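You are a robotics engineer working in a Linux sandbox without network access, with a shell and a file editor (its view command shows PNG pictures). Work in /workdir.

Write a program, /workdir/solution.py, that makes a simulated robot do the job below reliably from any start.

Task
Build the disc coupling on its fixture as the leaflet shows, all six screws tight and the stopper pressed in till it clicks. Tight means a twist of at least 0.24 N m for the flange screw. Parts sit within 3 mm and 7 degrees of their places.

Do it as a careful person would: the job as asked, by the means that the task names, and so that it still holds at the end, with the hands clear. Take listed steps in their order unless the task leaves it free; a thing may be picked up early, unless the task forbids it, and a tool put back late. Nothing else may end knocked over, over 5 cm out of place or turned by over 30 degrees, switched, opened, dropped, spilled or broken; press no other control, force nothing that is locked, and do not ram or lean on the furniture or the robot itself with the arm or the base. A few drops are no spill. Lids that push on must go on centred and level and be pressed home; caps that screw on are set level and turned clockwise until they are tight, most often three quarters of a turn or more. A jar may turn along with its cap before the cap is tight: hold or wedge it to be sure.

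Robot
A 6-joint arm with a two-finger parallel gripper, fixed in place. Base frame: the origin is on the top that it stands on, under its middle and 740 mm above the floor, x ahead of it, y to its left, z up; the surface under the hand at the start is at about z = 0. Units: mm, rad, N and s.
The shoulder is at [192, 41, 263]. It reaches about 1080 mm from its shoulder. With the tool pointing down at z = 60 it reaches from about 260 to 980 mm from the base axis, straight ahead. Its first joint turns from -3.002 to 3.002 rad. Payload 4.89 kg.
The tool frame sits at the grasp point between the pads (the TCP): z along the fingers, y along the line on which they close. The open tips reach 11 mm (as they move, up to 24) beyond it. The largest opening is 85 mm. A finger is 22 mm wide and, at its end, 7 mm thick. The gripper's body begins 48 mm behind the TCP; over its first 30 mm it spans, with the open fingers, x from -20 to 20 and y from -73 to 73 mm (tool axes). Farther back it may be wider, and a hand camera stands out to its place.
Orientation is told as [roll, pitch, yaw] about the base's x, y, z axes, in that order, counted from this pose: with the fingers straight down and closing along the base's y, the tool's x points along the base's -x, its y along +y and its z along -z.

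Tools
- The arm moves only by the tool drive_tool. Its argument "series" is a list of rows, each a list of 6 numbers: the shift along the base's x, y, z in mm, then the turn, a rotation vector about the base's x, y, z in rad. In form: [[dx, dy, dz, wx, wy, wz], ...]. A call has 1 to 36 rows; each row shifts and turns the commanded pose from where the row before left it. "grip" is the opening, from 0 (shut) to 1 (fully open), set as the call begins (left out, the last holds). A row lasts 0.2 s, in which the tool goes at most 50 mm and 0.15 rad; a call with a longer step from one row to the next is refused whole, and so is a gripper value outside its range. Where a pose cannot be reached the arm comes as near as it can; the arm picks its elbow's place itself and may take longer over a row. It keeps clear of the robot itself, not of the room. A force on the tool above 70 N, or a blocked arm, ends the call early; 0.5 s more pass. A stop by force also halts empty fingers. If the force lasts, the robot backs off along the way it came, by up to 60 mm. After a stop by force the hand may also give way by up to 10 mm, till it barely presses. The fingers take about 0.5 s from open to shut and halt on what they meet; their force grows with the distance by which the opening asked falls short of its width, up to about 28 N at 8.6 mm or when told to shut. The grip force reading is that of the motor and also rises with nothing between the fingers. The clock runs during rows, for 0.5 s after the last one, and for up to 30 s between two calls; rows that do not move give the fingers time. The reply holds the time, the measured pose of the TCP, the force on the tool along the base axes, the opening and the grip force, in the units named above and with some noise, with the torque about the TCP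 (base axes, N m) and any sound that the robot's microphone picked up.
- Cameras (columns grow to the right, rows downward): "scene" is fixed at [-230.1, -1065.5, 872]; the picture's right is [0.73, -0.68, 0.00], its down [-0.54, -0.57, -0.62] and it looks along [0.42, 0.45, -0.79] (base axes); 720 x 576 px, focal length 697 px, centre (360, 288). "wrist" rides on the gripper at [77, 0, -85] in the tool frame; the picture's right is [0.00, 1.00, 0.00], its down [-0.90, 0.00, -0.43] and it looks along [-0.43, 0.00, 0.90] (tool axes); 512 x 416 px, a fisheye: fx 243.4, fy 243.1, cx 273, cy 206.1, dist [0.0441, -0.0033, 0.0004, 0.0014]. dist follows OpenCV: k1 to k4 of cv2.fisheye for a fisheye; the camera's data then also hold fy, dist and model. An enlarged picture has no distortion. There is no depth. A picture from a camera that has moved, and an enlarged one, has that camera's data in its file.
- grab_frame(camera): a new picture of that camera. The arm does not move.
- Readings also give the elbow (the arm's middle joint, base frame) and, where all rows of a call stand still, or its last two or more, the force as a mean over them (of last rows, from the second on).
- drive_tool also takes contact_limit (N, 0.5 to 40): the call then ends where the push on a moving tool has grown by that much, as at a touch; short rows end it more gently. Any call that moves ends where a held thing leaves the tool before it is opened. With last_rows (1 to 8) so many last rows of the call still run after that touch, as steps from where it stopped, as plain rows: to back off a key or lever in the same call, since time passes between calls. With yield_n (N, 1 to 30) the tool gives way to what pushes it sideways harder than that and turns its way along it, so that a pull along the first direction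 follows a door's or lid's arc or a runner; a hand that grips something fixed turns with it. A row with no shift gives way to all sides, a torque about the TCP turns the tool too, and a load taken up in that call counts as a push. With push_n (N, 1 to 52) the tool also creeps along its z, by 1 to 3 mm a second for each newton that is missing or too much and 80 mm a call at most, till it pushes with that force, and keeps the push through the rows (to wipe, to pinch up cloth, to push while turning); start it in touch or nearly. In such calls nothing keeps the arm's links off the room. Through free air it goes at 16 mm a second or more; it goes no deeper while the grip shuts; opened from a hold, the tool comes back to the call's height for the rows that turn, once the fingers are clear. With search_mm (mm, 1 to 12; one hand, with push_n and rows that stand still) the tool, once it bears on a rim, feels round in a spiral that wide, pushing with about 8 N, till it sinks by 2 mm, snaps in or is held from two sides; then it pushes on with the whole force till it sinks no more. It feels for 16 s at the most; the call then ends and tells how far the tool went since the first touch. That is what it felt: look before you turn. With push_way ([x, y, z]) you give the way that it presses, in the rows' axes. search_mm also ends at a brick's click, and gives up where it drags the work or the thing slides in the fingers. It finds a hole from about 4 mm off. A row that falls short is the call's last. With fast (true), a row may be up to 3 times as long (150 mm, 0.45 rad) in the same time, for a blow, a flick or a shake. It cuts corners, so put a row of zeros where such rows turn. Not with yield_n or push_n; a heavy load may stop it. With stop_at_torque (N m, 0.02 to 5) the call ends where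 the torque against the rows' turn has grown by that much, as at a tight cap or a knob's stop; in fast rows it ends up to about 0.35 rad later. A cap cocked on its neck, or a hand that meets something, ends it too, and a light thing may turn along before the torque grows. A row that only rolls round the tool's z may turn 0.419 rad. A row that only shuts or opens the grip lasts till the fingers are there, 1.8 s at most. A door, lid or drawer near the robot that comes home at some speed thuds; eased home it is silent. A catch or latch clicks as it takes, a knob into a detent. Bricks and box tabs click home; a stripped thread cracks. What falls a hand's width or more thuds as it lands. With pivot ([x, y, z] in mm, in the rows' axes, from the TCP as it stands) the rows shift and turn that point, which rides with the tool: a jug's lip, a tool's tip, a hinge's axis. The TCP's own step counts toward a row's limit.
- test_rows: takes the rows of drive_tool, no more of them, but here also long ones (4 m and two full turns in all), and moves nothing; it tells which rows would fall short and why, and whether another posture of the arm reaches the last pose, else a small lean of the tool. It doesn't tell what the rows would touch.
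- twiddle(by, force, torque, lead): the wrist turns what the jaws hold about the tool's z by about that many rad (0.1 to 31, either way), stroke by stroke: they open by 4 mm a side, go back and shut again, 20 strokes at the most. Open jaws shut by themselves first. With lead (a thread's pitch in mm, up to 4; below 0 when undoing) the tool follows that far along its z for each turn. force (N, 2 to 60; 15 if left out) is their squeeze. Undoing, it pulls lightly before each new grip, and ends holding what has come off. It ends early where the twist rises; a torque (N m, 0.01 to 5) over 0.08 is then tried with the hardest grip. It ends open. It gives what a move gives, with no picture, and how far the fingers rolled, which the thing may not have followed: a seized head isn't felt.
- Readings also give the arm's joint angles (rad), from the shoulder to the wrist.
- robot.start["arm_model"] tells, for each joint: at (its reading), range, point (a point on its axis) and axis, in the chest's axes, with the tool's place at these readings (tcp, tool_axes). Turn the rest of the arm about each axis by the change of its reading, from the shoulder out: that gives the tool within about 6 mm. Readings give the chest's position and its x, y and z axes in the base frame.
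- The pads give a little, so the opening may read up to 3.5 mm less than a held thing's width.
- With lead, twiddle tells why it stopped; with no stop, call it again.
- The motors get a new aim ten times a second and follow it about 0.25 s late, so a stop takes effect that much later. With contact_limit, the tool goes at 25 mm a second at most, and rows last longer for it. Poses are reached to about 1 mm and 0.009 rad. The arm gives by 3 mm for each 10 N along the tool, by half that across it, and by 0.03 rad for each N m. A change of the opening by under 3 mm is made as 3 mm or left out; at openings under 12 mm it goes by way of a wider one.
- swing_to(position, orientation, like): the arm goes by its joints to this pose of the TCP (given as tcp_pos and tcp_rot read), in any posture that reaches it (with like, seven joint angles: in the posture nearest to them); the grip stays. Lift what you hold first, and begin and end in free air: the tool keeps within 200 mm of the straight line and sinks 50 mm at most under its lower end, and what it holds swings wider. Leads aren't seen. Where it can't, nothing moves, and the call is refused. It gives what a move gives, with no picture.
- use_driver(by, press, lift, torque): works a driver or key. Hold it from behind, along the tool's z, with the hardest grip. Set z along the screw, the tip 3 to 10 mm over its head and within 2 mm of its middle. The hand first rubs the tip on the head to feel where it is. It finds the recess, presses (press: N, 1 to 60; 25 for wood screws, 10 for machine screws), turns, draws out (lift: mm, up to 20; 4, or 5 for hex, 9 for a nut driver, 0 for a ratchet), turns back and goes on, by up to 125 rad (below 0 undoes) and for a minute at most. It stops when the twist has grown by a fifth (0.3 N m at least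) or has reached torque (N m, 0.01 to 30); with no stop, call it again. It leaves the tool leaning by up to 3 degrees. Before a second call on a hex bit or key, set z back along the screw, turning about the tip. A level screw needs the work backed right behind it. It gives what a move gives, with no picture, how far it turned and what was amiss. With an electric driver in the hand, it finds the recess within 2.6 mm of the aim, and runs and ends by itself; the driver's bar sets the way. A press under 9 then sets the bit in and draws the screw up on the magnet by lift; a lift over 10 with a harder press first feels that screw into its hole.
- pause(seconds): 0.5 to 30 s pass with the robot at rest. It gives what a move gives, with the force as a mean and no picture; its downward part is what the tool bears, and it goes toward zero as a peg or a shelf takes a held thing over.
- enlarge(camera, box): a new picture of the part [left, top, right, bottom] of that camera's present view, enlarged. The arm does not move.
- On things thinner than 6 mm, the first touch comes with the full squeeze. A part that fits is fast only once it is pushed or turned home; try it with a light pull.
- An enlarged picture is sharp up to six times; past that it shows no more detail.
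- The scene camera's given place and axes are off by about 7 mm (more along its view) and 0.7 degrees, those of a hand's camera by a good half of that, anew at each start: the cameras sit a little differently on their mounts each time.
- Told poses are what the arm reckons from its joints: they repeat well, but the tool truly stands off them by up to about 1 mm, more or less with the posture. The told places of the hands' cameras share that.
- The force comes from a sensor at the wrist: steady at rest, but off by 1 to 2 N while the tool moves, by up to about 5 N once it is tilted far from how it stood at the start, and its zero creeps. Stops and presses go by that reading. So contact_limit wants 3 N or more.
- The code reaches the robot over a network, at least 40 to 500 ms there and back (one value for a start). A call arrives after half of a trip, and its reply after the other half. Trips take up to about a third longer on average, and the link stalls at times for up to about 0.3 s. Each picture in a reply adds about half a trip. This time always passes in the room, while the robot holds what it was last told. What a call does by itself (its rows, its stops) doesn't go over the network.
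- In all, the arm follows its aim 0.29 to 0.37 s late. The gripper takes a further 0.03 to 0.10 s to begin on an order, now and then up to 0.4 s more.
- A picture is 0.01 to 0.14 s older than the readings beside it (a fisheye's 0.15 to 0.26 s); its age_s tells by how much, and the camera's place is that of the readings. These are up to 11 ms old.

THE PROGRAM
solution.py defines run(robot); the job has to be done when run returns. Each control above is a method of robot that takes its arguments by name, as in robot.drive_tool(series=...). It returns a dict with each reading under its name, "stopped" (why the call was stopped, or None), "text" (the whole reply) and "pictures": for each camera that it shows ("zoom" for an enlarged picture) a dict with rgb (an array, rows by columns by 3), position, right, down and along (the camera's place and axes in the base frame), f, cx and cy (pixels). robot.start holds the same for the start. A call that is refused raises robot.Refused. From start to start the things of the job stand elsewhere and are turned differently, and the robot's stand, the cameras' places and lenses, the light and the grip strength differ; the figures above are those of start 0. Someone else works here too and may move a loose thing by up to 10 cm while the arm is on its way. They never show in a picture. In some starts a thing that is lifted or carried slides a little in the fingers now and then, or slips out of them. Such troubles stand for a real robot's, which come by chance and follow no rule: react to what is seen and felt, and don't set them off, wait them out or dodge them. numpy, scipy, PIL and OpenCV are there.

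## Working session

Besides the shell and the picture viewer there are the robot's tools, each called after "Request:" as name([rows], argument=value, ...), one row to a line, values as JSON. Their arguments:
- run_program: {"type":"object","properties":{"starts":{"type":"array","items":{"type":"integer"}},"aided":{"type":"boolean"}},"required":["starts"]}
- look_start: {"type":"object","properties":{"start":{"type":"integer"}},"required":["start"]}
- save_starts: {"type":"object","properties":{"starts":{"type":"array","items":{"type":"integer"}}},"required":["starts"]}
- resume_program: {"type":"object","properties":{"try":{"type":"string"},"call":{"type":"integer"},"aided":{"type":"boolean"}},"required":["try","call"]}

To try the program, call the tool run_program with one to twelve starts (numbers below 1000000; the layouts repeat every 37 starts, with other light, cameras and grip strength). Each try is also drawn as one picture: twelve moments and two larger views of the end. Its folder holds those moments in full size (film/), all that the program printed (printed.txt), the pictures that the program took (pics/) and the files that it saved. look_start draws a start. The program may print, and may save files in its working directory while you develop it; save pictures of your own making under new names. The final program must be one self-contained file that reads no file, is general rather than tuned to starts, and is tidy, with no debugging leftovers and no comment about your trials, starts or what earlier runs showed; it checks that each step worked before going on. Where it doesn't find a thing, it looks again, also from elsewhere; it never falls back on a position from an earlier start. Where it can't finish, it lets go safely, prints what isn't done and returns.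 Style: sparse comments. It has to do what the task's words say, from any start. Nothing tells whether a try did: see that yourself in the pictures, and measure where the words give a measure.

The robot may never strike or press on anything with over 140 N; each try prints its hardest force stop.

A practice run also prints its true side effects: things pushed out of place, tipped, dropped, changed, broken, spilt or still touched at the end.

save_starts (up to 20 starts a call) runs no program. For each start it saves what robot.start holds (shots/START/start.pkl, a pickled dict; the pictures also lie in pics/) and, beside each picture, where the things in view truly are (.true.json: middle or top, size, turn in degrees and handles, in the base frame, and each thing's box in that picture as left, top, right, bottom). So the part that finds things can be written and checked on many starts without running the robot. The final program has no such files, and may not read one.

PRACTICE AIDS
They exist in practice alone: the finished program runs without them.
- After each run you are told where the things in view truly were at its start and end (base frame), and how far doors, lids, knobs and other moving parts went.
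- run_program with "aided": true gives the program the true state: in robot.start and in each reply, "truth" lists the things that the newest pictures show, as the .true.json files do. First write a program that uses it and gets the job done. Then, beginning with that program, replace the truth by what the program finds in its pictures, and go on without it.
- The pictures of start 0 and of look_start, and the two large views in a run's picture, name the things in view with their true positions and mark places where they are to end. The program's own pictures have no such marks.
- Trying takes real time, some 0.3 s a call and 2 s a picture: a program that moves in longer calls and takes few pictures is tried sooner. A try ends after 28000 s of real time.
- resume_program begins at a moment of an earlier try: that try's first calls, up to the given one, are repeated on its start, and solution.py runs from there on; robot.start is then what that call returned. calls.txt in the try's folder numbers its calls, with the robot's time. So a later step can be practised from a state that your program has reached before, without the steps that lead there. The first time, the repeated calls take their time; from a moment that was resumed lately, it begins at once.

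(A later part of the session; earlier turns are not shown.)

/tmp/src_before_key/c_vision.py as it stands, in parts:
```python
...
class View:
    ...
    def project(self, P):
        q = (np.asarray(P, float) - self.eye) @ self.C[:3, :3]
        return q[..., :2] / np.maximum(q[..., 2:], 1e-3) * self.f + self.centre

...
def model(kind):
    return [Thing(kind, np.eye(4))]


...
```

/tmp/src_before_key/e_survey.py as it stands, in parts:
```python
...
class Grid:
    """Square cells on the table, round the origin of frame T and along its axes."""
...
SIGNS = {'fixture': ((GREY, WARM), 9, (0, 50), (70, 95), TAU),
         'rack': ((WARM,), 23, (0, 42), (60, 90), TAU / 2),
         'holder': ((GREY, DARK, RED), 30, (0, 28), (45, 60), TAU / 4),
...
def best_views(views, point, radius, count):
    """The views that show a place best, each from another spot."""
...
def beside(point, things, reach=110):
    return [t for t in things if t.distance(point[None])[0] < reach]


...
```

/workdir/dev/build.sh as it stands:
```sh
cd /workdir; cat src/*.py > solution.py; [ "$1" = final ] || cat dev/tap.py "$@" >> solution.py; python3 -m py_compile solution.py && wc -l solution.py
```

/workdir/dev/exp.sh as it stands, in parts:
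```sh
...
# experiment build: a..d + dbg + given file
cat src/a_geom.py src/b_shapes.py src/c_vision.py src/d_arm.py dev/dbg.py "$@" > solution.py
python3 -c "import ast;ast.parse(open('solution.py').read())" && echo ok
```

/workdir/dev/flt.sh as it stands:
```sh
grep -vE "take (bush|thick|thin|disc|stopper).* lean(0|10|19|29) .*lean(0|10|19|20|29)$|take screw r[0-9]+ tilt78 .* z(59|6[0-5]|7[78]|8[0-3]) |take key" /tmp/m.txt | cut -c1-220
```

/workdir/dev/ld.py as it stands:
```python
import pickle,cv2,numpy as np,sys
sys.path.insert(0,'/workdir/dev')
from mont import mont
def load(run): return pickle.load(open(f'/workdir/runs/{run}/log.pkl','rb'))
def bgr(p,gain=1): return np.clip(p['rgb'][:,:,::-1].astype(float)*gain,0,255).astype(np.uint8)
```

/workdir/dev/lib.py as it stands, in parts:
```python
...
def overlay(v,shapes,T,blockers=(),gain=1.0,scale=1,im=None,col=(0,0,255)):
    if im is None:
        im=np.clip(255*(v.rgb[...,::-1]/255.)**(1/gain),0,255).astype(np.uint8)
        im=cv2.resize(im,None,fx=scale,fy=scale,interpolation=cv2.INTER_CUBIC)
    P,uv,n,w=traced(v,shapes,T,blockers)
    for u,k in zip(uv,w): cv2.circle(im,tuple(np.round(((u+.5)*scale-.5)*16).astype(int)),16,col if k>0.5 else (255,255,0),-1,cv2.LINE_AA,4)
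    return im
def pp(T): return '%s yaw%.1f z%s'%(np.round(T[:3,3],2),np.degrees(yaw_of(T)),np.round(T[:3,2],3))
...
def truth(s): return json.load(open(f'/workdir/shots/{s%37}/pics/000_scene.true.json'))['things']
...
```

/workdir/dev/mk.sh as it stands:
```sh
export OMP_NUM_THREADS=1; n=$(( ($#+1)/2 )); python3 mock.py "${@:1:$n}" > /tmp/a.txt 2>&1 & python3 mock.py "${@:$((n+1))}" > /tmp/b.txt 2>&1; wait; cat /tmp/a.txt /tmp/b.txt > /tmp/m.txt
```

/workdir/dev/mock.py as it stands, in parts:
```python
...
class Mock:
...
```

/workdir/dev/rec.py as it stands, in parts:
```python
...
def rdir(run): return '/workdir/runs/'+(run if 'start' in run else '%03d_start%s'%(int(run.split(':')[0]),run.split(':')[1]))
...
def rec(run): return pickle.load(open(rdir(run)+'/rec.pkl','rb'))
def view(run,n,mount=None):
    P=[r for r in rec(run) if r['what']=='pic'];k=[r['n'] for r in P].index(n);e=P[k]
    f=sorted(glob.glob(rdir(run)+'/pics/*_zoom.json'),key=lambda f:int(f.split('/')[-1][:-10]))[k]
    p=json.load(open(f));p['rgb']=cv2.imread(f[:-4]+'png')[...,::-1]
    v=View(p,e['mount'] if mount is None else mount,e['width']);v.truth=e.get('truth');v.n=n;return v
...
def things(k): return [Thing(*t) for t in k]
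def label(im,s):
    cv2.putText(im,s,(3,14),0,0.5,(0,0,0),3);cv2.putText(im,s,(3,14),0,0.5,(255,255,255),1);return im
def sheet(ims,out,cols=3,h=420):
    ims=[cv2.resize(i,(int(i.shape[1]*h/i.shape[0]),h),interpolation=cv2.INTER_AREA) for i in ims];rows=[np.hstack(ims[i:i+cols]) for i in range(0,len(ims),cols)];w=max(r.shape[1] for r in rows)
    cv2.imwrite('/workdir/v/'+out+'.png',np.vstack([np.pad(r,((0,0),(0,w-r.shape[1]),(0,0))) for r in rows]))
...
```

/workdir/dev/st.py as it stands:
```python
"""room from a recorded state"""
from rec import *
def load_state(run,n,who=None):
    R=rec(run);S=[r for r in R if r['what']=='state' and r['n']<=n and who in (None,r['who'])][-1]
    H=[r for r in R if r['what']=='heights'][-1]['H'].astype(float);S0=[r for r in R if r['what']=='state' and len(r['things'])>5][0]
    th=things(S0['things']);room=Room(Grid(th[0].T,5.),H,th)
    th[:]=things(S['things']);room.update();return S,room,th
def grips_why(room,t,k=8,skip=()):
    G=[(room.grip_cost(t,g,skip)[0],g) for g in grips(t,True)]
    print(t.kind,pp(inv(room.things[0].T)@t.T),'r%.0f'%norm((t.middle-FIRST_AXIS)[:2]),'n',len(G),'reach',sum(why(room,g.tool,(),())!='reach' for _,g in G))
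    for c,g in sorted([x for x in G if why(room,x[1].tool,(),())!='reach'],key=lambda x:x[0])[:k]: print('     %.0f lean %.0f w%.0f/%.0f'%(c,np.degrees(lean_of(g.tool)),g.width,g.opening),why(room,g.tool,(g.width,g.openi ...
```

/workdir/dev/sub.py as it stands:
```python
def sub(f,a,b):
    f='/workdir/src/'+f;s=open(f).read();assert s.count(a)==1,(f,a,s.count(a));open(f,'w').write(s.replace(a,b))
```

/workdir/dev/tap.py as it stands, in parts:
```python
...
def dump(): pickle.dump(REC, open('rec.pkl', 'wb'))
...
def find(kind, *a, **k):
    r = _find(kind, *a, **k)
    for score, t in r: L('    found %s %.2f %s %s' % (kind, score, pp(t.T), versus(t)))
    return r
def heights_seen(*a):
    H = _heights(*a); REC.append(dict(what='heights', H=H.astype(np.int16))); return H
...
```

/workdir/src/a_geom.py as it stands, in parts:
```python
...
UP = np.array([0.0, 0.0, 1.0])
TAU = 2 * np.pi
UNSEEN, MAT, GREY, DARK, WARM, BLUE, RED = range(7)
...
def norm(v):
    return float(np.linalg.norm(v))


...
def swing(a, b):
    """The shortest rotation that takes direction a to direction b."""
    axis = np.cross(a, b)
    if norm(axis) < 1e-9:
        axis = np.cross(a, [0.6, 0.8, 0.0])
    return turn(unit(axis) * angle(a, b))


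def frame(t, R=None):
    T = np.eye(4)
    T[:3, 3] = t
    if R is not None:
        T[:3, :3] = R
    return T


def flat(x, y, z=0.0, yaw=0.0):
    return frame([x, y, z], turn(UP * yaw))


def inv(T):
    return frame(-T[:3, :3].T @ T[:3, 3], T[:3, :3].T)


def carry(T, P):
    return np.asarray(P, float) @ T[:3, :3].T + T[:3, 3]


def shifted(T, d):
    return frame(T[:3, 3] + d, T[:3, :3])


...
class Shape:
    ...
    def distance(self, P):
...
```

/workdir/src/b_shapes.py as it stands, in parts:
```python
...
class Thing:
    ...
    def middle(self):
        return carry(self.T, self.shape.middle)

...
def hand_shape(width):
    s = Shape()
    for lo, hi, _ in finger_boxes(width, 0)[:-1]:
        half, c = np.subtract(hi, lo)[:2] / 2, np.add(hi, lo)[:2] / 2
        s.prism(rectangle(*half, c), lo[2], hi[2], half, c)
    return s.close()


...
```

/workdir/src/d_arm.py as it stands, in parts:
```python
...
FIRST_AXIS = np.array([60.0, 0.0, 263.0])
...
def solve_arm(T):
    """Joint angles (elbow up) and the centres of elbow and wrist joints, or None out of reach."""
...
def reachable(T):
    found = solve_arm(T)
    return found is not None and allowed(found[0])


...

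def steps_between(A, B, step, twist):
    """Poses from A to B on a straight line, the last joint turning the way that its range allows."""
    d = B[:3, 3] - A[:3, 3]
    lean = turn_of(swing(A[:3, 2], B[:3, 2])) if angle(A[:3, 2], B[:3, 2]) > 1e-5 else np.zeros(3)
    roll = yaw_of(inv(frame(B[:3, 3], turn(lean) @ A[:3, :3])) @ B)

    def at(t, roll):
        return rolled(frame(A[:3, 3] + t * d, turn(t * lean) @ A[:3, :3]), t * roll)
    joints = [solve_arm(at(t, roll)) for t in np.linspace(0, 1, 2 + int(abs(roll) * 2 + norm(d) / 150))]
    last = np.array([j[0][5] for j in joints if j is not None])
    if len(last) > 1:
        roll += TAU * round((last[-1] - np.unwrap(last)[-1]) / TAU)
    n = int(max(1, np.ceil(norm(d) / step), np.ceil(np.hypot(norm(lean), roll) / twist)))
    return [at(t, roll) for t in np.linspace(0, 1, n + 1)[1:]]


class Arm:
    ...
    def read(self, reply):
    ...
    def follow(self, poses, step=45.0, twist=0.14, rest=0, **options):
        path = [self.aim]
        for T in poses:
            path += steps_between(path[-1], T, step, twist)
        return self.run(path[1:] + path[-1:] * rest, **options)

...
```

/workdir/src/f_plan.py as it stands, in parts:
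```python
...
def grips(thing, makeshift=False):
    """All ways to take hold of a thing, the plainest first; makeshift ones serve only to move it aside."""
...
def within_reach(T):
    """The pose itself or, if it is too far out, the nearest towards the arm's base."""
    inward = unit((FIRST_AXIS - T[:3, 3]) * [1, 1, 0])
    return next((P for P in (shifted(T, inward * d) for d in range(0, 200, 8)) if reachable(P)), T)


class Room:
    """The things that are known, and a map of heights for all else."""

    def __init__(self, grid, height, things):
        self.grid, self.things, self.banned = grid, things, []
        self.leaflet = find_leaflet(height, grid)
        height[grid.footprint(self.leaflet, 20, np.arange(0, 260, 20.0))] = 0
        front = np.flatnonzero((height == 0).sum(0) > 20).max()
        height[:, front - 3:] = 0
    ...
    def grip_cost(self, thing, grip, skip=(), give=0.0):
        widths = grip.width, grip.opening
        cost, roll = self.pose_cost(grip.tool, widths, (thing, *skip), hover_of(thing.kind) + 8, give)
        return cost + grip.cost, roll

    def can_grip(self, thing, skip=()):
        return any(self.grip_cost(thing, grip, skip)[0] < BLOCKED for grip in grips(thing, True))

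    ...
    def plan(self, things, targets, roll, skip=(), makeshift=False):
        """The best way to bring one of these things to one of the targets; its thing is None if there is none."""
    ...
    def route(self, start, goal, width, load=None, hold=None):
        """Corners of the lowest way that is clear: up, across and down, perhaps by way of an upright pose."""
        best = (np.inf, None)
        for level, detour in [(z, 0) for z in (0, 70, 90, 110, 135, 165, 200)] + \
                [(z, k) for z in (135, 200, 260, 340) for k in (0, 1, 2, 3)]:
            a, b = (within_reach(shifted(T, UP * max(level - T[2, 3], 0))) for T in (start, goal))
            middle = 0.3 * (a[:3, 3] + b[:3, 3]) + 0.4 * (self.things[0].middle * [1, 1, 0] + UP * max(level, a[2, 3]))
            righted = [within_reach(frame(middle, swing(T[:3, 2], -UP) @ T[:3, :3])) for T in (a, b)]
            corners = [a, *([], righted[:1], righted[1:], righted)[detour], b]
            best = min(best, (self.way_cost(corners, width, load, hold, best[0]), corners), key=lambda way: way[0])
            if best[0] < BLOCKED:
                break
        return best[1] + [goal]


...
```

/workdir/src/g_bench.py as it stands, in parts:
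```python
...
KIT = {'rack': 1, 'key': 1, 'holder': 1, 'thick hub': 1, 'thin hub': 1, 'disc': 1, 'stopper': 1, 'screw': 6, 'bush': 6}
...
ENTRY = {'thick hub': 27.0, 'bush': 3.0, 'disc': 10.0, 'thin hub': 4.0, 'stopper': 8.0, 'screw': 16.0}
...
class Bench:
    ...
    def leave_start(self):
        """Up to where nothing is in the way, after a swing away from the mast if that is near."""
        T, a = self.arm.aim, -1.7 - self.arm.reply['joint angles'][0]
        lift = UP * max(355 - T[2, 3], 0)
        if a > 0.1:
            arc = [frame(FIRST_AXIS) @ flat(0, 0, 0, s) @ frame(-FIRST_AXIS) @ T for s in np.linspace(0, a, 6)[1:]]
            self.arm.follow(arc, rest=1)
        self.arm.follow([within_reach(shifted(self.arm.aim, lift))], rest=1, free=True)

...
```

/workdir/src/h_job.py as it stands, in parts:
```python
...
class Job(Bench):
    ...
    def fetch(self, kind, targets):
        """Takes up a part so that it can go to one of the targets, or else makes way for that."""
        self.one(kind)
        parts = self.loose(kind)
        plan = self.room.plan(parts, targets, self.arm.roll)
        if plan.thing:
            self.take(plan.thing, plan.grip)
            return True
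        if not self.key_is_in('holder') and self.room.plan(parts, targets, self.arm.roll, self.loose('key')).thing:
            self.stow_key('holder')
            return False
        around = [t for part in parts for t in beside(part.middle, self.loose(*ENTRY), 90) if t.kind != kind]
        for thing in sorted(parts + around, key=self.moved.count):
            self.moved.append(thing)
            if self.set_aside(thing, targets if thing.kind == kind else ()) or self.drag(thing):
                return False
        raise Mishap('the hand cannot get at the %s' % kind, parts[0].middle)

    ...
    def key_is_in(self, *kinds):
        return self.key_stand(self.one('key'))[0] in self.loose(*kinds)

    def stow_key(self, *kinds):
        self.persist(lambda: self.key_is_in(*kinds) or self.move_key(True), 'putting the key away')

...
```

```bash
cd /workdir/dev; ls ../runs/023_start57; cat sv.py; grep -E "found|KEY" ../runs/023_start57/log.txt | cut -c1-150; cat rec.py | head -60; cat lib.py
```

```text
calls.txt
film
film.png
log.txt
pics
printed.txt
rec.pkl
solution.py
"""survey summary: worst score and error per run"""
import sys,re,glob,numpy as np
for d in sorted(glob.glob('/workdir/runs/%03d_*'%int(sys.argv[1]))):
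    lo=[];key=''
    for l in open(d+'/log.txt'):
        m=re.match(r'\s+found (.*) (\d\.\d\d) \[',l)
        if m:
            e=re.search(r'err\[([^\]]*)',l);e=np.abs(np.array(e.group(1).split(),float)).max() if e else 0
            if float(m.group(2))<0.7 or e>2.6: lo.append('%s %s e%.1f'%(m.group(1),m.group(2),e))
        if l.startswith('KEY'): key=re.sub(r'.* z','z',l.strip())
        if 'look_about' in l and l.startswith('  >'): lo.append('LOOK')
    print(d.split('/')[-1],key,lo)
    found fixture 0.96 [ 210.  -652.    -0.1] y180.0 z[0.0, 0.001, 1.0] 
    found rack 0.64 [ 312.8 -757.8    0.1] y0.1 z[-0.0, 0.0, 1.0] 
    found key 0.76 [ 239.2 -958.1    5.8] y-73.0 z[-0.004, -0.001, 1.0] 
    found holder 0.79 [ 238.7 -958.     0.1] y17.0 z[-0.0, 0.0, 1.0] 
    found thick hub 0.82 [ 210.4 -492.3    0.3] y97.0 z[-0.001, -0.001, 1.0] 
    found thin hub 0.89 [ 348.3 -446.6    0. ] y16.2 z[-0.0, 0.001, 1.0] 
    found disc 0.80 [ 321.2 -629.4    0. ] y58.9 z[0.0, 0.001, 1.0] 
    found stopper 0.96 [ 326.  -965.5    0.1] y-0.0 z[-0.0, 0.0, 1.0] 
    found screw 0.90 [ 147.  -786.5    8.5] y44.8 z[0.693, 0.689, 0.209] 
    found screw 0.89 [ 345.8 -544.7    8.5] y-56.8 z[0.536, -0.818, 0.209] 
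    found screw 0.85 [  41.3 -893.     8.6] y-51.0 z[0.615, -0.76, 0.209] 
    found screw 0.84 [  56.2 -960.9    8.6] y79.4 z[0.18, 0.961, 0.209] 
    found screw 0.81 [ 145.2 -648.7    8.7] y58.8 z[-0.541, -0.827, -0.152] 
    found bush 0.94 [ 233.3 -757.6    0. ] y-0.0 z[0.0, 0.0, 1.0] 
    found bush 0.80 [  94.4 -822.2   -0. ] y0.0 z[0.0, 0.0, 1.0] 
    found bush 0.80 [  72.1 -741.3    0. ] y-0.0 z[-0.0, -0.0, 1.0] 
    found bush 0.74 [  98.8 -598.1   -0.1] y0.0 z[-0.0, 0.0, 1.0] 
    found bush 0.73 [ 391.9 -822.1   -0. ] y-0.0 z[0.0, -0.0, 1.0] 
    found bush 0.68 [ 392.3 -774.2   -0. ] y-0.0 z[0.0, 0.0, 1.0] 
    found screw 0.43 [ 293.6 -281.8    8.6] y-176.8 z[-0.976, -0.054, 0.209] 
KEY [ 238.9 -957.9    5.4] y-73.0 z[-0.0, -0.004, 1.0] missing {}
from lib import *
from functools import lru_cache
def rdir(run): return '/workdir/runs/'+(run if 'start' in run else '%03d_start%s'%(int(run.split(':')[0]),run.split(':')[1]))
@lru_cache(None)
def rec(run): return pickle.load(open(rdir(run)+'/rec.pkl','rb'))
def view(run,n,mount=None):
    P=[r for r in rec(run) if r['what']=='pic'];k=[r['n'] for r in P].index(n);e=P[k]
    f=sorted(glob.glob(rdir(run)+'/pics/*_zoom.json'),key=lambda f:int(f.split('/')[-1][:-10]))[k]
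    p=json.load(open(f));p['rgb']=cv2.imread(f[:-4]+'png')[...,::-1]
    v=View(p,e['mount'] if mount is None else mount,e['width']);v.truth=e.get('truth');v.n=n;return v
def fits(run,n=None,who=None,kind=None): return [r for r in rec(run) if r['what']=='fit' and n in (None,r['n']) and who in (None,r['who']) and kind in (None,r['kind'])]
def things(k): return [Thing(*t) for t in k]
def label(im,s):
    cv2.putText(im,s,(3,14),0,0.5,(0,0,0),3);cv2.putText(im,s,(3,14),0,0.5,(255,255,255),1);return im
def sheet(ims,out,cols=3,h=420):
    ims=[cv2.resize(i,(int(i.shape[1]*h/i.shape[0]),h),interpolation=cv2.INTER_AREA) for i in ims];rows=[np.hstack(ims[i:i+cols]) for i in range(0,len(ims),cols)];w=max(r.shape[1] for r in rows)
    cv2.imwrite('/workdir/v/'+out+'.png',np.vstack([np.pad(r,((0,0),(0,w-r.shape[1]),(0,0))) for r in rows]))
if __name__=='__main__':
    ims=[];run=None;h=420;cols=3
    for a in sys.argv[1:]:
        if ':' in a: run=a;continue
        if a[0]=='h': h=int(a[1:]);continue
        if a[0]=='c': cols=int(a[1:]);continue
        n=int(a.rstrip('r'));v=view(run,n);im=overlay(v,model('bush'),frame([0,0,5000]),gain=1.2);s=''
        for f in ([] if a[-1]=='r' else fits(run,n)[-1:]):
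            overlay(v,model(f['kind']),f['T'],things(f['others']),im=im,col=(0,255,0) if f['kind']=='key' else (0,0,255));s='%s %.2f'%(f['who'],f['score'])
        ims.append(label(im,'%s #%d %s'%(run,n,s)))
    sheet(ims,'o',cols,h)
import sys,glob;sys.path.insert(0,'/workdir/dev')
from ld import *
exec(''.join(open(f).read() for f in sorted(glob.glob('/workdir/src/*.py'))))
np.set_printoptions(precision=3,suppress=True,linewidth=170)
CAL=np.array([-1.0805,-0.1731,5.0831,0.0046,0,-0.0053]);M0=MOUNT@frame(CAL[:3],turn(CAL[3:]))
def overlay(v,shapes,T,blockers=(),gain=1.0,scale=1,im=None,col=(0,0,255)):
    if im is None:
        im=np.clip(255*(v.rgb[...,::-1]/255.)**(1/gain),0,255).astype(np.uint8)
        im=cv2.resize(im,None,fx=scale,fy=scale,interpolation=cv2.INTER_CUBIC)
    P,uv,n,w=traced(v,shapes,T,blockers)
    for u,k in zip(uv,w): cv2.circle(im,tuple(np.round(((u+.5)*scale-.5)*16).astype(int)),16,col if k>0.5 else (255,255,0),-1,cv2.LINE_AA,4)
    return im
def pp(T): return '%s yaw%.1f z%s'%(np.round(T[:3,3],2),np.degrees(yaw_of(T)),np.round(T[:3,2],3))
def tool(r): return frame(r['tcp_pos'],Rotation.from_euler('xyz',r['tcp_rot']).as_matrix()@DOWN)
import json,time
def truth(s): return json.load(open(f'/workdir/shots/{s%37}/pics/000_scene.true.json'))['things']
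def hitpoint(s):
    p=pickle.load(open(f'/workdir/shots/{s}/start.pkl','rb'))['pictures']['scene'];return p['position']-np.array(p['along'])*p['position'][2]/p['along'][2]
NAMES={'thick lobed hub':'thick hub','thin lobed hub':'thin hub','flex disc':'disc','spacer bush':'bush','flange screw':'screw','bore stopper':'stopper'}
def why(room,tool,widths,skip,rise=46):
    f=solve_arm(tool)
    if f is None or not allowed(f[0]) or not reachable(shifted(tool,UP*rise)) or abs(f[0][5])>2.85: return 'reach'
    o={}
    for w in widths:
        P,r=room.robot_cloud(tool,w,f[1]);d={'table':P[:,2]-r,'unknown':room.unknown(P)-r-6}
        for i,t in enumerate(room.things+[room.leaflet]):
            if t not in skip: d['%s%d'%(t.kind,i)]=t.distance(P)-r
        for k,v in d.items():
            if v.min()<0: o[k]='%.1f@%s'%(v.min(),carry(inv(tool),P[v.argmin()]).round())
    return o
```

View /workdir/runs/023_start57/film.png

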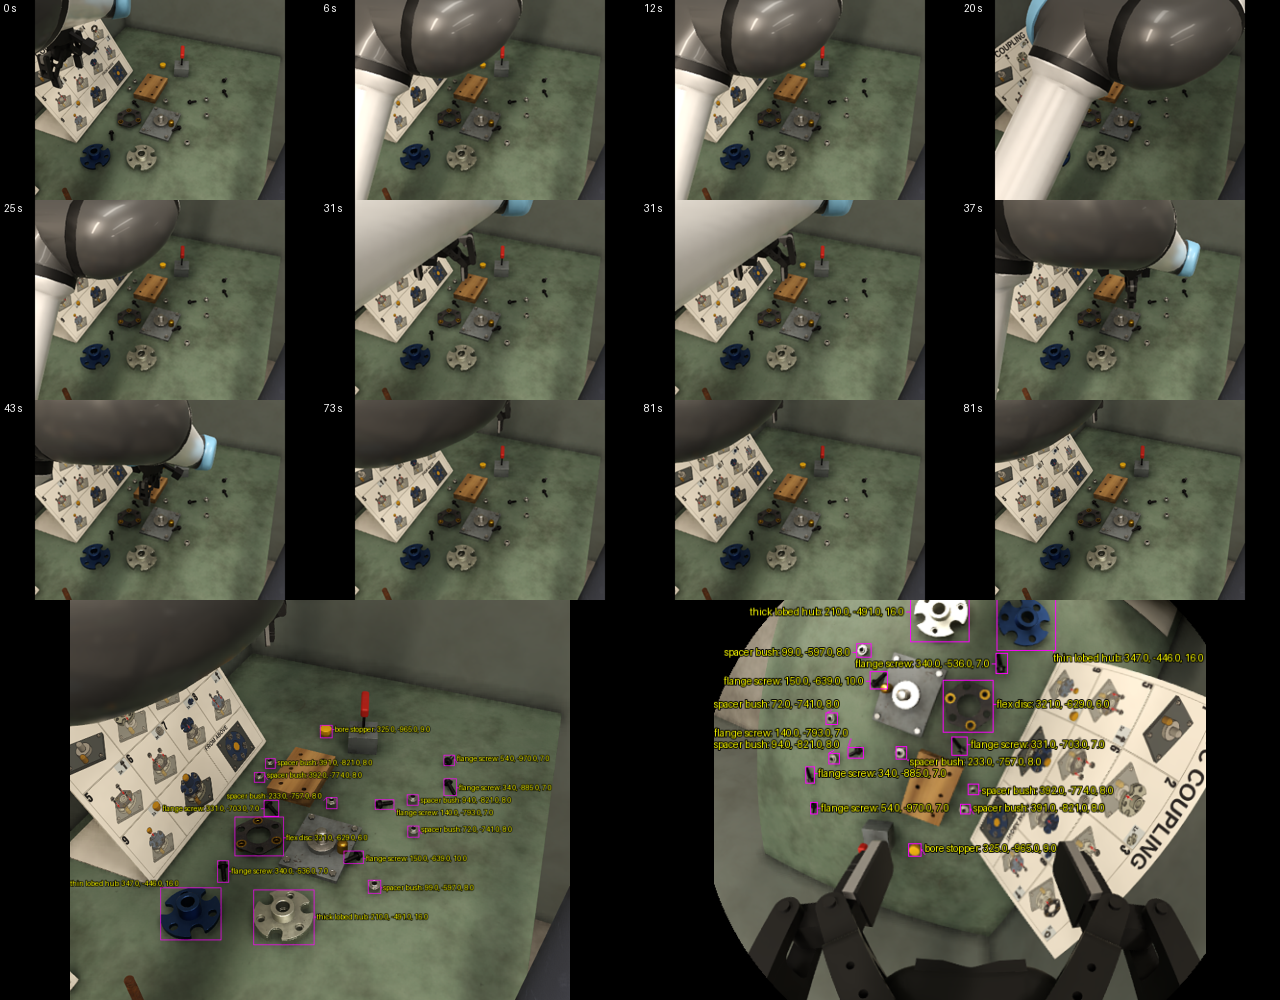

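```bash
cd /workdir/dev; cat > sq.py <<'E'
"""replay of a survey's search from its recorded pictures"""
from rec import *
def survey_views(run):
    R=rec(run);P=[r for r in R if r['what']=='pic'];S=[r for r in R if r['what']=='state'][-1]
    m=S['mount']
    return S,[view(run,r['n'],m) for r in P if 'scan' in r['who']]
def setup(run):
    S,V=survey_views(run);th=things(S['things']);fx=th[0];grid=Grid(fx.T,2.5);coarse=Grid(fx.T,5.)
    room=Room(coarse,heights_seen(V[:42],coarse),[fx])
    away=np.linalg.norm(grid.points-fx.T[:3,3],axis=2);odds=(np.clip(1.55-away/600,0,1)*(away<600)*(room.leaflet.distance(grid.points)>5)).astype(np.float32)
    return S,V,th,grid,odds,room
E
cat > t40.py <<'E'
from sq import *
import lib
S,V,th,grid,odds,room=setup('23:57')
known=[t for t in th if t.kind not in('screw','bush')]
_br=best_rest
def br(views,kind,point,others):
    r=_br(views,kind,point,others);print(point.round(),'%.2f'%r[0],r[1].middle.round());return r
find.__globals__['best_rest']=br
print(len(V));F=find('screw',V[:42],grid,known,6,odds)
p=np.array([331,-703,7.]);ch=best_views(V,p,21,3);r=_br(ch,'screw',p*[1,1,0],beside(p,known));print(r[0],pp(r[1].T))
ims=[]
for v in ch:
    im=overlay(v,model('screw'),r[1].T,gain=1.2);u=v.project(p).astype(int);c=np.array([[0,0,0],[0,160,0],[160,160,160],[60,60,60],[0,140,255],[255,0,0],[0,0,255]],np.uint8)[v.labels]
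    for i in (im,c): ims.append(np.pad(i,((100,100),(100,100),(0,0)))[u[1]:u[1]+200,u[0]:u[0]+200])
sheet(ims,'o',2,330)
E
python3 t40.py
```

```text
54
[  58. -961.    0.] 0.87 [  55. -970.    7.]
[ 151. -646.    0.] 0.81 [ 150. -641.   10.]
[ 146. -791.    0.] 0.90 [ 140. -793.    7.]
[  38. -886.    0.] 0.85 [  35. -886.    7.]
[ 341. -538.   -0.] 0.89 [ 341. -537.    7.]
[ 313. -196.   -0.] 0.45 [ 318. -202.   17.]
[ 278. -183.   -0.] 0.42 [ 278. -190.    7.]
[  58. -191.   -0.] 0.43 [  55. -200.    7.]
[ 140. -198.   -0.] 0.35 [ 151. -197.   17.]
[ 298. -288.   -0.] 0.28 [ 304. -280.    7.]
[ 163. -156.   -0.] 0.37 [ 164. -165.   17.]
[ 208. -131.   -0.] 0.32 [ 216. -126.    7.]
[153. -78.  -0.] 0.15 [161. -77.   7.]
[ 120. -151.   -0.] 0.12 [ 120. -148.    7.]
[  40. -186.   -0.] 0.18 [  37. -182.    7.]
[ 125. -188.   -0.] 0.18 [ 142. -178.    7.]
[148. -61.  -0.] 0.15 [141. -49.  17.]
[ 316. -283.   -0.] 0.35 [ 313. -289.   16.]
0.21917501338088563 [ 330.89 -705.7     7.68] yaw-180.0 z[ 0.016  0.043 -0.999]
```

View /workdir/v/o.png

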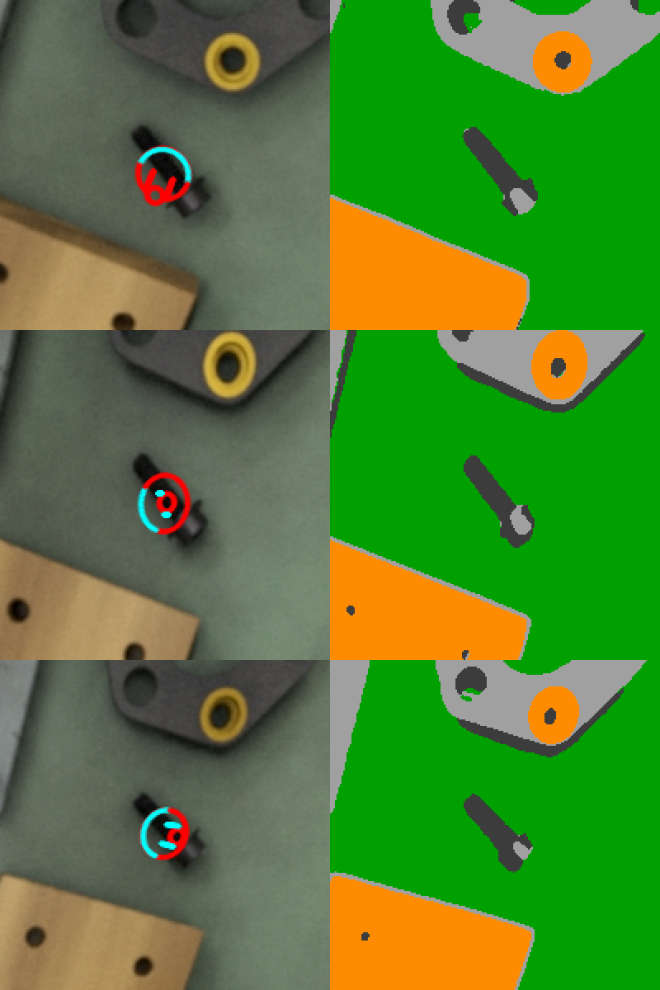

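```bash
cd /workdir/dev; python3 - <<'E'
from sub import sub
sub('e_survey.py',"'rack': ((WARM,), 23, (0, 42), (60, 90), TAU / 2)","'rack': ((WARM,), 23, (0, 68), (86, 100), TAU / 2)")
E
cat > t41.py <<'E'
"""redo take_stock for recorded surveys, compare with the truth, store the result"""
from sq import *
for run in sys.argv[1:]:
    t0=time.time();S,V,th,grid,odds,room=setup(run);s=int(run.split(':')[1]);V=V[:42]
    TR=[(NAMES[t['name']],np.array(t['centre'])) for t in truth(s) if t['name'] in NAMES and 'centre' in t]
    known=[th[0]];out=[]
    for kind,count in KIT.items():
        F=find(kind,V,grid,known,count,odds);known+=[t for _,t in F]
        if len(F)<count: out.append('MISSING '+kind)
        for sc,t in F:
            c=[norm(t.middle-p) for k,p in TR if k==kind];e=min(c) if c else 0
            old=min([norm(t.middle-o.middle) for o in th if o.kind==kind],default=99)
            if sc<0.7 or e>3.5 or kind=='rack' or old>3: out.append('%s %.2f e%.1f old%.1f'%(kind,sc,e,old))
    print(run,out,'%.0fs'%(time.time()-t0),flush=True)
    pickle.dump([(t.kind,t.T) for t in known],open(rdir(run)+'/redo.pkl','wb'))
E
cat /tmp/a.txt /tmp/b.txt | grep -E "START|DONE|TROUBLE|DRAG|UNREACH"; export OMP_NUM_THREADS=1; python3 t41.py 23:57 23:62 23:56 23:58 23:63 23:71
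```

```text
23:57 ['rack 0.98 e0.0 old47.8', 'screw 0.85 e1.3 old167.2', 'bush 0.68 e0.4 old0.0'] 28s
23:62 ['rack 0.98 e0.0 old34.0', 'thick hub 0.64 e1.7 old0.0'] 31s
23:56 ['rack 0.97 e0.0 old0.1', 'bush 0.67 e1.4 old0.0'] 27s
23:58 ['rack 0.97 e0.0 old0.0', 'bush 0.70 e1.0 old0.0', 'bush 0.63 e0.3 old0.0'] 26s
23:63 ['rack 0.98 e0.0 old0.1', 'key 0.86 e0.0 old5.1', 'screw 0.65 e1.0 old0.0'] 27s
23:71 ['rack 0.98 e0.0 old0.3', 'bush 0.66 e1.1 old0.0'] 24s
```

```bash
cd /workdir/dev; export OMP_NUM_THREADS=1; ps aux | grep mock | head -3; python3 t41.py 23:55 23:59 23:61 23:68 23:69 23:70 22:38 22:39 22:40 22:41 22:42 22:43 22:45 22:46 22:47 22:48 22:51 22:54; cat /tmp/a.txt /tmp/b.txt | grep -E "START|DONE|TROUBLE|DRAG|UNREACH"
```

```text
agent     7219  0.0  0.0   4320  2656 ?        S    09:14   0:00 grep mock
23:55 ['rack 0.98 e0.0 old0.1'] 25s
23:59 ['rack 0.99 e0.0 old0.0'] 21s
23:61 ['rack 0.95 e0.0 old0.0'] 20s
23:68 ['rack 0.97 e0.0 old0.1'] 21s
23:69 ['rack 0.96 e0.0 old0.0'] 28s
23:70 ['rack 0.97 e0.0 old0.2'] 24s
22:38 ['rack 0.98 e0.0 old0.1', 'bush 0.69 e1.5 old0.0'] 17s
22:39 ['rack 0.98 e0.0 old0.0'] 17s
22:40 ['rack 0.97 e0.0 old0.0', 'bush 0.70 e0.8 old0.0'] 15s
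22:41 ['rack 0.97 e0.0 old0.0', 'key 0.61 e0.0 old19.3'] 11s
22:42 ['rack 0.99 e0.0 old0.0'] 10s
22:43 ['rack 0.98 e0.0 old0.1'] 11s
22:45 ['rack 0.98 e0.0 old0.0'] 12s
22:46 ['rack 0.97 e0.0 old0.1'] 18s
22:47 ['rack 0.97 e0.0 old0.0', 'key 0.70 e0.0 old12.3', 'screw 0.70 e1.7 old0.0', 'screw 0.68 e0.8 old0.0'] 19s
22:48 ['rack 0.98 e0.0 old0.0', 'bush 0.69 e0.8 old0.0'] 16s
22:51 ['rack 0.98 e0.0 old0.1', 'key 0.75 e0.0 old4.7'] 12s
22:54 ['rack 0.98 e0.0 old0.0'] 11s
START 6
DONE 6 robot 504 s cpu 130
START 8
DONE 8 robot 508 s cpu 242
START 9
TROUBLE 9 look_about
START 10
DONE 10 robot 529 s cpu 235
START 11
  take screw r732 tilt78 lean52 w18 c14   UNREACH [  37.1 -681.1   79.8] yaw39.1 z[ 0.658 -0.154 -0.737] go insert
   UNREACH [  48.6 -671.7   81.6] yaw44.6 z[ 0.629 -0.174 -0.757] go insert
   UNREACH [  60.1 -662.2   83.4] yaw49.7 z[ 0.599 -0.193 -0.777] go insert
   UNREACH [  71.6 -652.7   85.1] yaw54.7 z[ 0.569 -0.212 -0.794] go insert
   UNREACH [  83.1 -643.3   86.9] yaw59.6 z[ 0.537 -0.232 -0.811] go insert
   UNREACH [  94.5 -633.8   88.7] yaw64.6 z[ 0.505 -0.25  -0.826] go insert
DONE 11 robot 451 s cpu 71
START 14
  take screw r597 tilt78 lean52 w18 c14   UNREACH [  25.7 -599.   165. ] yaw34.6 z[ 0.627  0.331 -0.705] go insert
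   UNREACH [  46.5 -589.9  165. ] yaw38.0 z[ 0.564  0.264 -0.782] go insert
   UNREACH [  67.4 -580.8  165. ] yaw40.8 z[ 0.494  0.194 -0.847] go insert
   UNREACH [  88.2 -571.7  165. ] yaw43.0 z[ 0.416  0.121 -0.901] go insert
DONE 14 robot 472 s cpu 104
START 17
DONE 17 robot 550 s cpu 283
START 23
DONE 23 robot 479 s cpu 138
START 27
  take screw r700 tilt78 lean52 w18 c14   UNREACH [  71.  -693.3  165. ] yaw7.8 z[ 0.732 -0.037 -0.681] go insert
   UNREACH [  88.8 -686.2  165. ] yaw14.1 z[ 0.671 -0.075 -0.737] go insert
DONE 27 robot 514 s cpu 162
START 29
DONE 29 robot 526 s cpu 112
```

```bash
cd /workdir/dev; cat /tmp/a.txt /tmp/b.txt > /tmp/m.txt; bash flt.sh | grep -v UNREACH; grep -n -A12 "START 11" /tmp/m.txt | head -5; grep -B3 -A8 "UNREACH \[  25.7" /tmp/m.txt
```

```text
START 6
  take screw r859 tilt78 lean0 w18 c0 -> z9 lean0
  take screw r446 tilt78 lean0 w18 c0 -> z9 lean0
  take screw r889 tilt78 lean9 w18 c4 -> z9 lean9
DONE 6 robot 504 s cpu 130
START 8
  take screw r741 tilt78 lean6 w18 c8 -> z9 lean6
DONE 8 robot 508 s cpu 242
START 9
  take screw r606 tilt78 lean0 w35 c18 -> z9 lean0
fitting a screw: the hand cannot get at the screw
    screw [-36.6  187.66   8.74] yaw47.7 z[0.66  0.722 0.209] r 817.1073336497294 spots 3
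     129 lean 19 w18 {'rack1': '-7.1@[ 8. 30. 14.]'}
     131 lean 36 w18 {'rack1': '-2.2@[11. 19. 24.]', 'table': '-0.5@[-11. -19.  24.]'}
     131 lean 19 w18 {'rack1': '-7.1@[ -8. -30.  14.]'}
     132 lean 40 w18 {'rack1': '-2.2@[11. 19. 24.]'}
     132 lean 26 w18 {'rack1': '-6.8@[ 8. 30. 14.]'}
     133 lean 42 w18 {'table': '-0.7@[-11. -19.  24.]', 'rack1': '-0.5@[11. 19. 24.]'}
     134 lean 36 w18 {'rack1': '-2.2@[-11. -19.  24.]', 'table': '-0.5@[11. 19. 24.]'}
TROUBLE 9 look_about
START 10
  take screw r922 tilt78 lean9 w18 c4 -> z9 lean9
  take screw r699 tilt78 lean0 w35 c12 -> z9 lean0
  take screw r854 tilt78 lean0 w18 c0 -> z9 lean0
DONE 10 robot 529 s cpu 235
START 11
 -> z59 lean26
DONE 11 robot 451 s cpu 71
START 14
  take screw r844 tilt78 lean0 w18 c0 -> z9 lean0
  take screw r485 tilt78 lean0 w35 c17 -> z9 lean0
 -> z77 lean26
DONE 14 robot 472 s cpu 104
START 17
  take screw r860 tilt78 lean0 w18 c0 -> z9 lean0
  take screw r733 tilt78 lean0 w35 c14 -> z9 lean0
DONE 17 robot 550 s cpu 283
START 23
  take screw r495 tilt78 lean0 w35 c14 -> z9 lean0
  take screw r886 tilt78 lean0 w18 c8 -> z9 lean0
DONE 23 robot 479 s cpu 138
START 27
  take screw r618 tilt78 lean0 w18 c0 -> z9 lean0
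  take screw r768 tilt78 lean0 w18 c1 -> z9 lean0
 -> z77 lean26
DONE 27 robot 514 s cpu 162
START 29
  take screw r590 tilt107 lean45 w8 c29 -> z11 lean47
  take screw r882 tilt78 lean0 w18 c0 -> z9 lean0
DONE 29 robot 526 s cpu 112
100:START 11
101-  take thick hub r402 tilt0 lean10 w36 c1 -> z18 lean10
102-  take bush r578 tilt0 lean0 w19 c0 -> z29 lean0
103-  take bush r767 tilt0 lean0 w19 c0 -> z30 lean0
104-  take bush r795 tilt0 lean0 w19 c0 -> z29 lean0
  take screw r844 tilt78 lean0 w18 c0 -> z9 lean0
  take screw r693 tilt78 lean39 w18 c9 -> z82 lean39
  take screw r485 tilt78 lean0 w35 c17 -> z9 lean0
  take screw r597 tilt78 lean52 w18 c14   UNREACH [  25.7 -599.   165. ] yaw34.6 z[ 0.627  0.331 -0.705] go insert
   UNREACH [  46.5 -589.9  165. ] yaw38.0 z[ 0.564  0.264 -0.782] go insert
   UNREACH [  67.4 -580.8  165. ] yaw40.8 z[ 0.494  0.194 -0.847] go insert
   UNREACH [  88.2 -571.7  165. ] yaw43.0 z[ 0.416  0.121 -0.901] go insert
 -> z77 lean26
  take key r894 tilt0 lean0 w16 c1 -> z4 lean0
  take stopper r710 tilt0 lean0 w26 c0 -> z80 lean0
DONE 14 robot 472 s cpu 104
START 17
```

```bash
cd /workdir/dev; cat >> st.py <<'E'
def layout(st):
    D=[d for d in sorted(glob.glob('/workdir/runs/*/rec.pkl')) if int(d.split('start')[1].split('/')[0])%37==st and d.split('/')[3][:3]>='021']
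    import os
    if D:
        RR=pickle.load(open(D[-1],'rb'));H=[r for r in RR if r['what']=='heights'][-1]['H'].astype(float);kn=[r for r in RR if r['what']=='state' and len(r['things'])>5][0]['things']
        if st in(20,25) and os.path.exists(D[-1][:-7]+'redo.pkl'): kn=pickle.load(open(D[-1][:-7]+'redo.pkl','rb'))
    elif os.path.exists('/workdir/runs/018_start%d/found2.pkl'%st): m,kn,H=pickle.load(open('/workdir/runs/018_start%d/found2.pkl'%st,'rb'))
    else: return None
    return kn,H
def room_of(st):
    l=layout(st)
    if l: th=things(l[0]);return Room(Grid(th[0].T,5.),l[1],th)
def topview(room,c,half=90,px=3.3,tools=()):
    n=int(2*half*px);F=room.things[0].T;c=carry(inv(F),c);i,j=np.mgrid[:n,:n];L=np.dstack([c[0]+j/px-half,c[1]+half-i/px,0*i]);im=np.full((n,n,3),(90,130,90),np.uint8)
    for z in (2,7,12,22,33,60):
        P=carry(F,L+UP*z)
        for t in room.things+[room.leaflet]:
            if t.distance(carry(F,c)[None])[0]<2*half:
                im[t.distance(P)<0]=np.array({'rack':(40,120,190),'screw':(20,20,20),'key':(0,0,200),'thin hub':(170,60,20)}.get(t.kind,(150,150,150)))*(0.8+z/120)
    for T,w in tools:
        for z,col in ((22,(255,255,0)),(3,(255,0,255))):
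            m=(Thing('h',T,hand_shape(w)).distance(carry(F,L+UP*z))<0).astype(np.uint8);im[m>cv2.erode(m,np.ones((3,3)))]=col
    return im
E
cat > t42.py <<'E'
from st import *
ims=[]
for st in range(37):
    room=room_of(st)
    if room is None: print(st,'no data');continue
    loose=[t for t in room.things if t.kind in ENTRY];F=room.things[0].T
    for t in loose:
        if not room.can_grip(t,loose):
            print(st,t.kind,pp(inv(F)@t.T),'r%.0f'%norm((t.middle-FIRST_AXIS)[:2]),'nokey',room.can_grip(t,loose+[k for k in room.things if k.kind=='key']),flush=True);ims.append(label(topview(room,t.middle),str(st)))
sheet(ims,'o',3,420)
E
python3 t42.py
```

```text
13 screw [-41.56 120.88   8.71] yaw58.2 z[0.515 0.831 0.209] r706 nokey False
35 no data
36 no data
```

View /workdir/v/o.png

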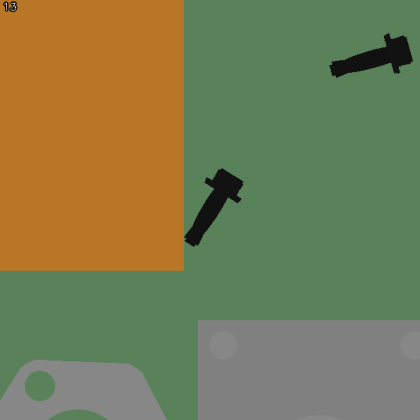

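```bash
cd /workdir/dev; cat > t43.py <<'E'
from st import *
ims=[]
for st,p in ((7,(-48.5,84.4)),(9,(-36.6,187.7)),(13,(-41.6,120.9))):
    room=room_of(st);F=room.things[0].T
    t=min([t for t in room.things if t.kind=='screw'],key=lambda t:norm(carry(inv(F),t.T[:3,3])[:2]-p))
    loose=[t for t in room.things if t.kind in ENTRY]
    grips_why(room,t,5,loose);print('--');grips_why(room,t,3)
    g=min(grips(t,True),key=lambda g:room.grip_cost(t,g,loose)[0])
    ims.append(label(topview(room,t.middle,tools=[(g.tool,g.opening)]),str(st)))
sheet(ims,'o',3,420)
E
python3 t43.py
```

```text
screw [-48.49  84.44   8.86] yaw5.5 z[0.974 0.091 0.209] r822 n 546 reach 492
     23 lean 18 w18/24 {}
     23 lean 18 w18/24 {}
     25 lean 17 w18/24 {}
     25 lean 17 w18/24 {}
     117 lean 6 w18/32 {'fixture0': '-3.9@[-4. 23. 20.]'}
--
screw [-48.49  84.44   8.86] yaw5.5 z[0.974 0.091 0.209] r822 n 546 reach 492
     23 lean 18 w18/24 {}
     23 lean 18 w18/24 {}
     25 lean 17 w18/24 {}
screw [-36.6  187.66   8.74] yaw47.7 z[0.66  0.722 0.209] r817 n 546 reach 428
     21 lean 17 w18/24 {}
     21 lean 17 w18/24 {}
     22 lean 17 w18/24 {}
     22 lean 17 w18/24 {}
     23 lean 18 w18/24 {}
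--
screw [-36.6  187.66   8.74] yaw47.7 z[0.66  0.722 0.209] r817 n 546 reach 428
     21 lean 17 w18/24 {}
     21 lean 17 w18/24 {}
     22 lean 17 w18/24 {}
screw [-41.56 120.88   8.71] yaw58.2 z[0.515 0.831 0.209] r706 n 546 reach 507
     141 lean 59 w18/24 {'rack1': '-3.3@[-3. 26. 15.]'}
     142 lean 53 w18/24 {'rack1': '-3.3@[-3. 25. 15.]'}
     143 lean 42 w18/24 {'rack1': '-2.8@[ 4. 19. 24.]', 'table': '-0.7@[-11. -19.  24.]'}
     144 lean 60 w18/24 {'table': '-1.0@[-11. -19.  24.]', 'rack1': '-2.2@[-8. 26. 15.]'}
     145 lean 46 w18/24 {'rack1': '-3.2@[ 4. 19. 24.]'}
--
screw [-41.56 120.88   8.71] yaw58.2 z[0.515 0.831 0.209] r706 n 546 reach 507
     143 lean 42 w18/24 {'rack1': '-2.8@[ 4. 19. 24.]', 'table': '-0.7@[-11. -19.  24.]'}
     145 lean 46 w18/24 {'rack1': '-3.2@[ 4. 19. 24.]'}
     146 lean 53 w18/24 {'rack1': '-3.3@[-3. 25. 15.]'}
```

View /workdir/v/o.png

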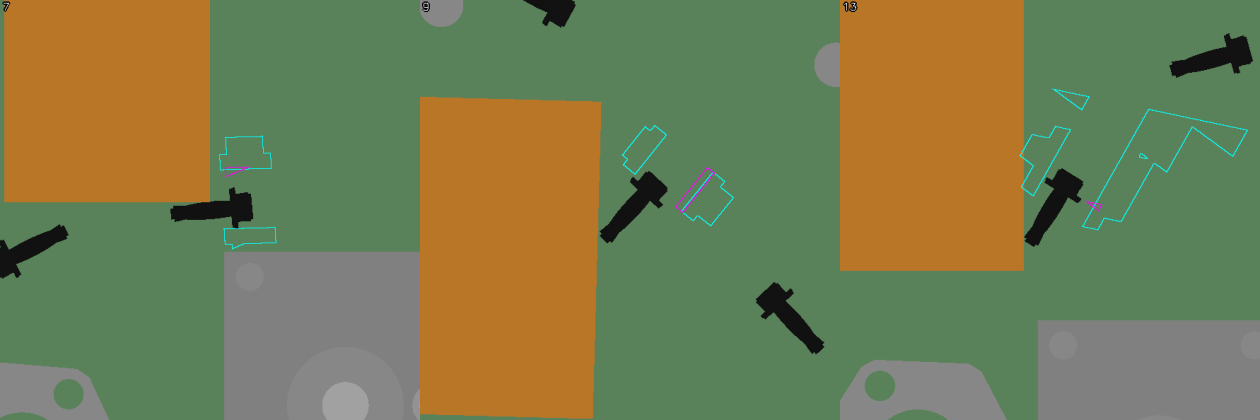

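```bash
cd /workdir/dev; python3 - <<'E'
from sub import sub
sub('d_arm.py','''def steps_between(''','''def swung(T, a):
    """The pose after a turn of the first joint."""
    return frame(FIRST_AXIS) @ flat(0, 0, 0, a) @ frame(-FIRST_AXIS) @ T


def steps_between(''')
sub('g_bench.py','''            arc = [frame(FIRST_AXIS) @ flat(0, 0, 0, s) @ frame(-FIRST_AXIS) @ T for s in np.linspace(0, a, 6)[1:]]
            self.arm.follow(arc, rest=1)''','''            self.arm.follow([swung(T, s) for s in np.linspace(0, a, 6)[1:]], rest=1)''')
sub('f_plan.py','''class Room:''','''def way_up(T, level, shun_mast):
    """Corners from a pose up to a level; near the mast the arm may swing away from it as it rises."""
    tops = [shifted(T, UP * d) for d in np.linspace(max(level - T[2, 3], 0), 0, 8)]
    found = solve_arm(tops[0])
    if not shun_mast or found is None or found[0][0] > -1.82:
        return [within_reach(tops[0])]
    return [next((P for P in tops if reachable(P)), T), swung(tops[0], -1.8 - found[0][0])]


class Room:''')
sub('f_plan.py','''        best = (np.inf, None)
        for level, detour in [(z, 0) for z in (0, 70, 90, 110, 135, 165, 200)] + \\
                [(z, k) for z in (135, 200, 260, 340) for k in (0, 1, 2, 3)]:
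            a, b = (within_reach(shifted(T, UP * max(level - T[2, 3], 0))) for T in (start, goal))
            middle = 0.3 * (a[:3, 3] + b[:3, 3]) + 0.4 * (self.things[0].middle * [1, 1, 0] + UP * max(level, a[2, 3]))
            righted = [within_reach(frame(middle, swing(T[:3, 2], -UP) @ T[:3, :3])) for T in (a, b)]
            corners = [a, *([], righted[:1], righted[1:], righted)[detour], b]
''','''        best = (np.inf, None)
        for level, detour in [(z, None) for z in (0, 70, 90, 110, 135, 165, 200)] + \\
                [(z, k) for z in (100, 135, 200, 260, 340) for k in range(4)]:
            up, down = (way_up(T, level, detour is not None) for T in (start, goal))
            a, b = up[-1], down[-1]
            middle = 0.3 * (a[:3, 3] + b[:3, 3]) + 0.4 * (self.things[0].middle * [1, 1, 0] + UP * max(level, a[2, 3]))
            righted = [within_reach(frame(middle, swing(T[:3, 2], -UP) @ T[:3, :3])) for T in (a, b)]
            corners = up + ([], righted[:1], righted[1:], righted)[detour or 0] + down[::-1]
''')
sub('h_job.py','''        if not self.key_is_in('holder') and self.room.plan(parts, targets, self.arm.roll, self.loose('key')).thing:
            self.stow_key('holder')
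            return False
''','''        if not self.key_is_in('holder') and (self.room.plan(parts, targets, self.arm.roll, self.loose('key')).thing
                                             or not any(self.room.can_grip(part) for part in parts)):
            self.stow_key('holder')
            return False
''')
s=open('mock.py').read()
a=s.index("    D=[d for d in sorted");b=s.index("    R=Mock(")
s=s[:a]+"    kn,H=layout(st)\n"+s[b:]
s=s.replace("from lib import *","from st import *",1)
open('mock.py','w').write(s)
E
sed -i 's/python3 mock.py/python3 -u mock.py/g' mk.sh; timeout 570 bash mk.sh 7 11 14 9 27; bash flt.sh
```

```text
START 7
  take bush r1033 tilt0 lean39 w19 c9 -> z43 lean39
  take screw r921 tilt78 lean6 w18 c3 -> z9 lean6
  take screw r822 tilt78 lean18 w18 c23 -> z9 lean18
DONE 7 robot 572 s cpu 136
START 11
DONE 11 robot 452 s cpu 51
START 14
  take screw r844 tilt78 lean0 w18 c0 -> z9 lean0
  take screw r485 tilt78 lean0 w35 c17 -> z9 lean0
DONE 14 robot 473 s cpu 119
START 9
  take screw r606 tilt78 lean0 w35 c18 -> z9 lean0
  take screw r817 tilt78 lean17 w18 c21 -> z9 lean17
DONE 9 robot 563 s cpu 149
START 27
  take screw r618 tilt78 lean0 w18 c0 -> z9 lean0
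  take screw r768 tilt78 lean0 w18 c1 -> z9 lean0
DONE 27 robot 515 s cpu 131
```

```bash
cd /workdir; bash dev/build.sh; cd dev; (nohup bash mk.sh 18 19 20 21 22 24 25 26 31 32 33 34 12 15 16 28 30 13 > /tmp/mk.log 2>&1 &)
```

```text
2351 solution.py
```

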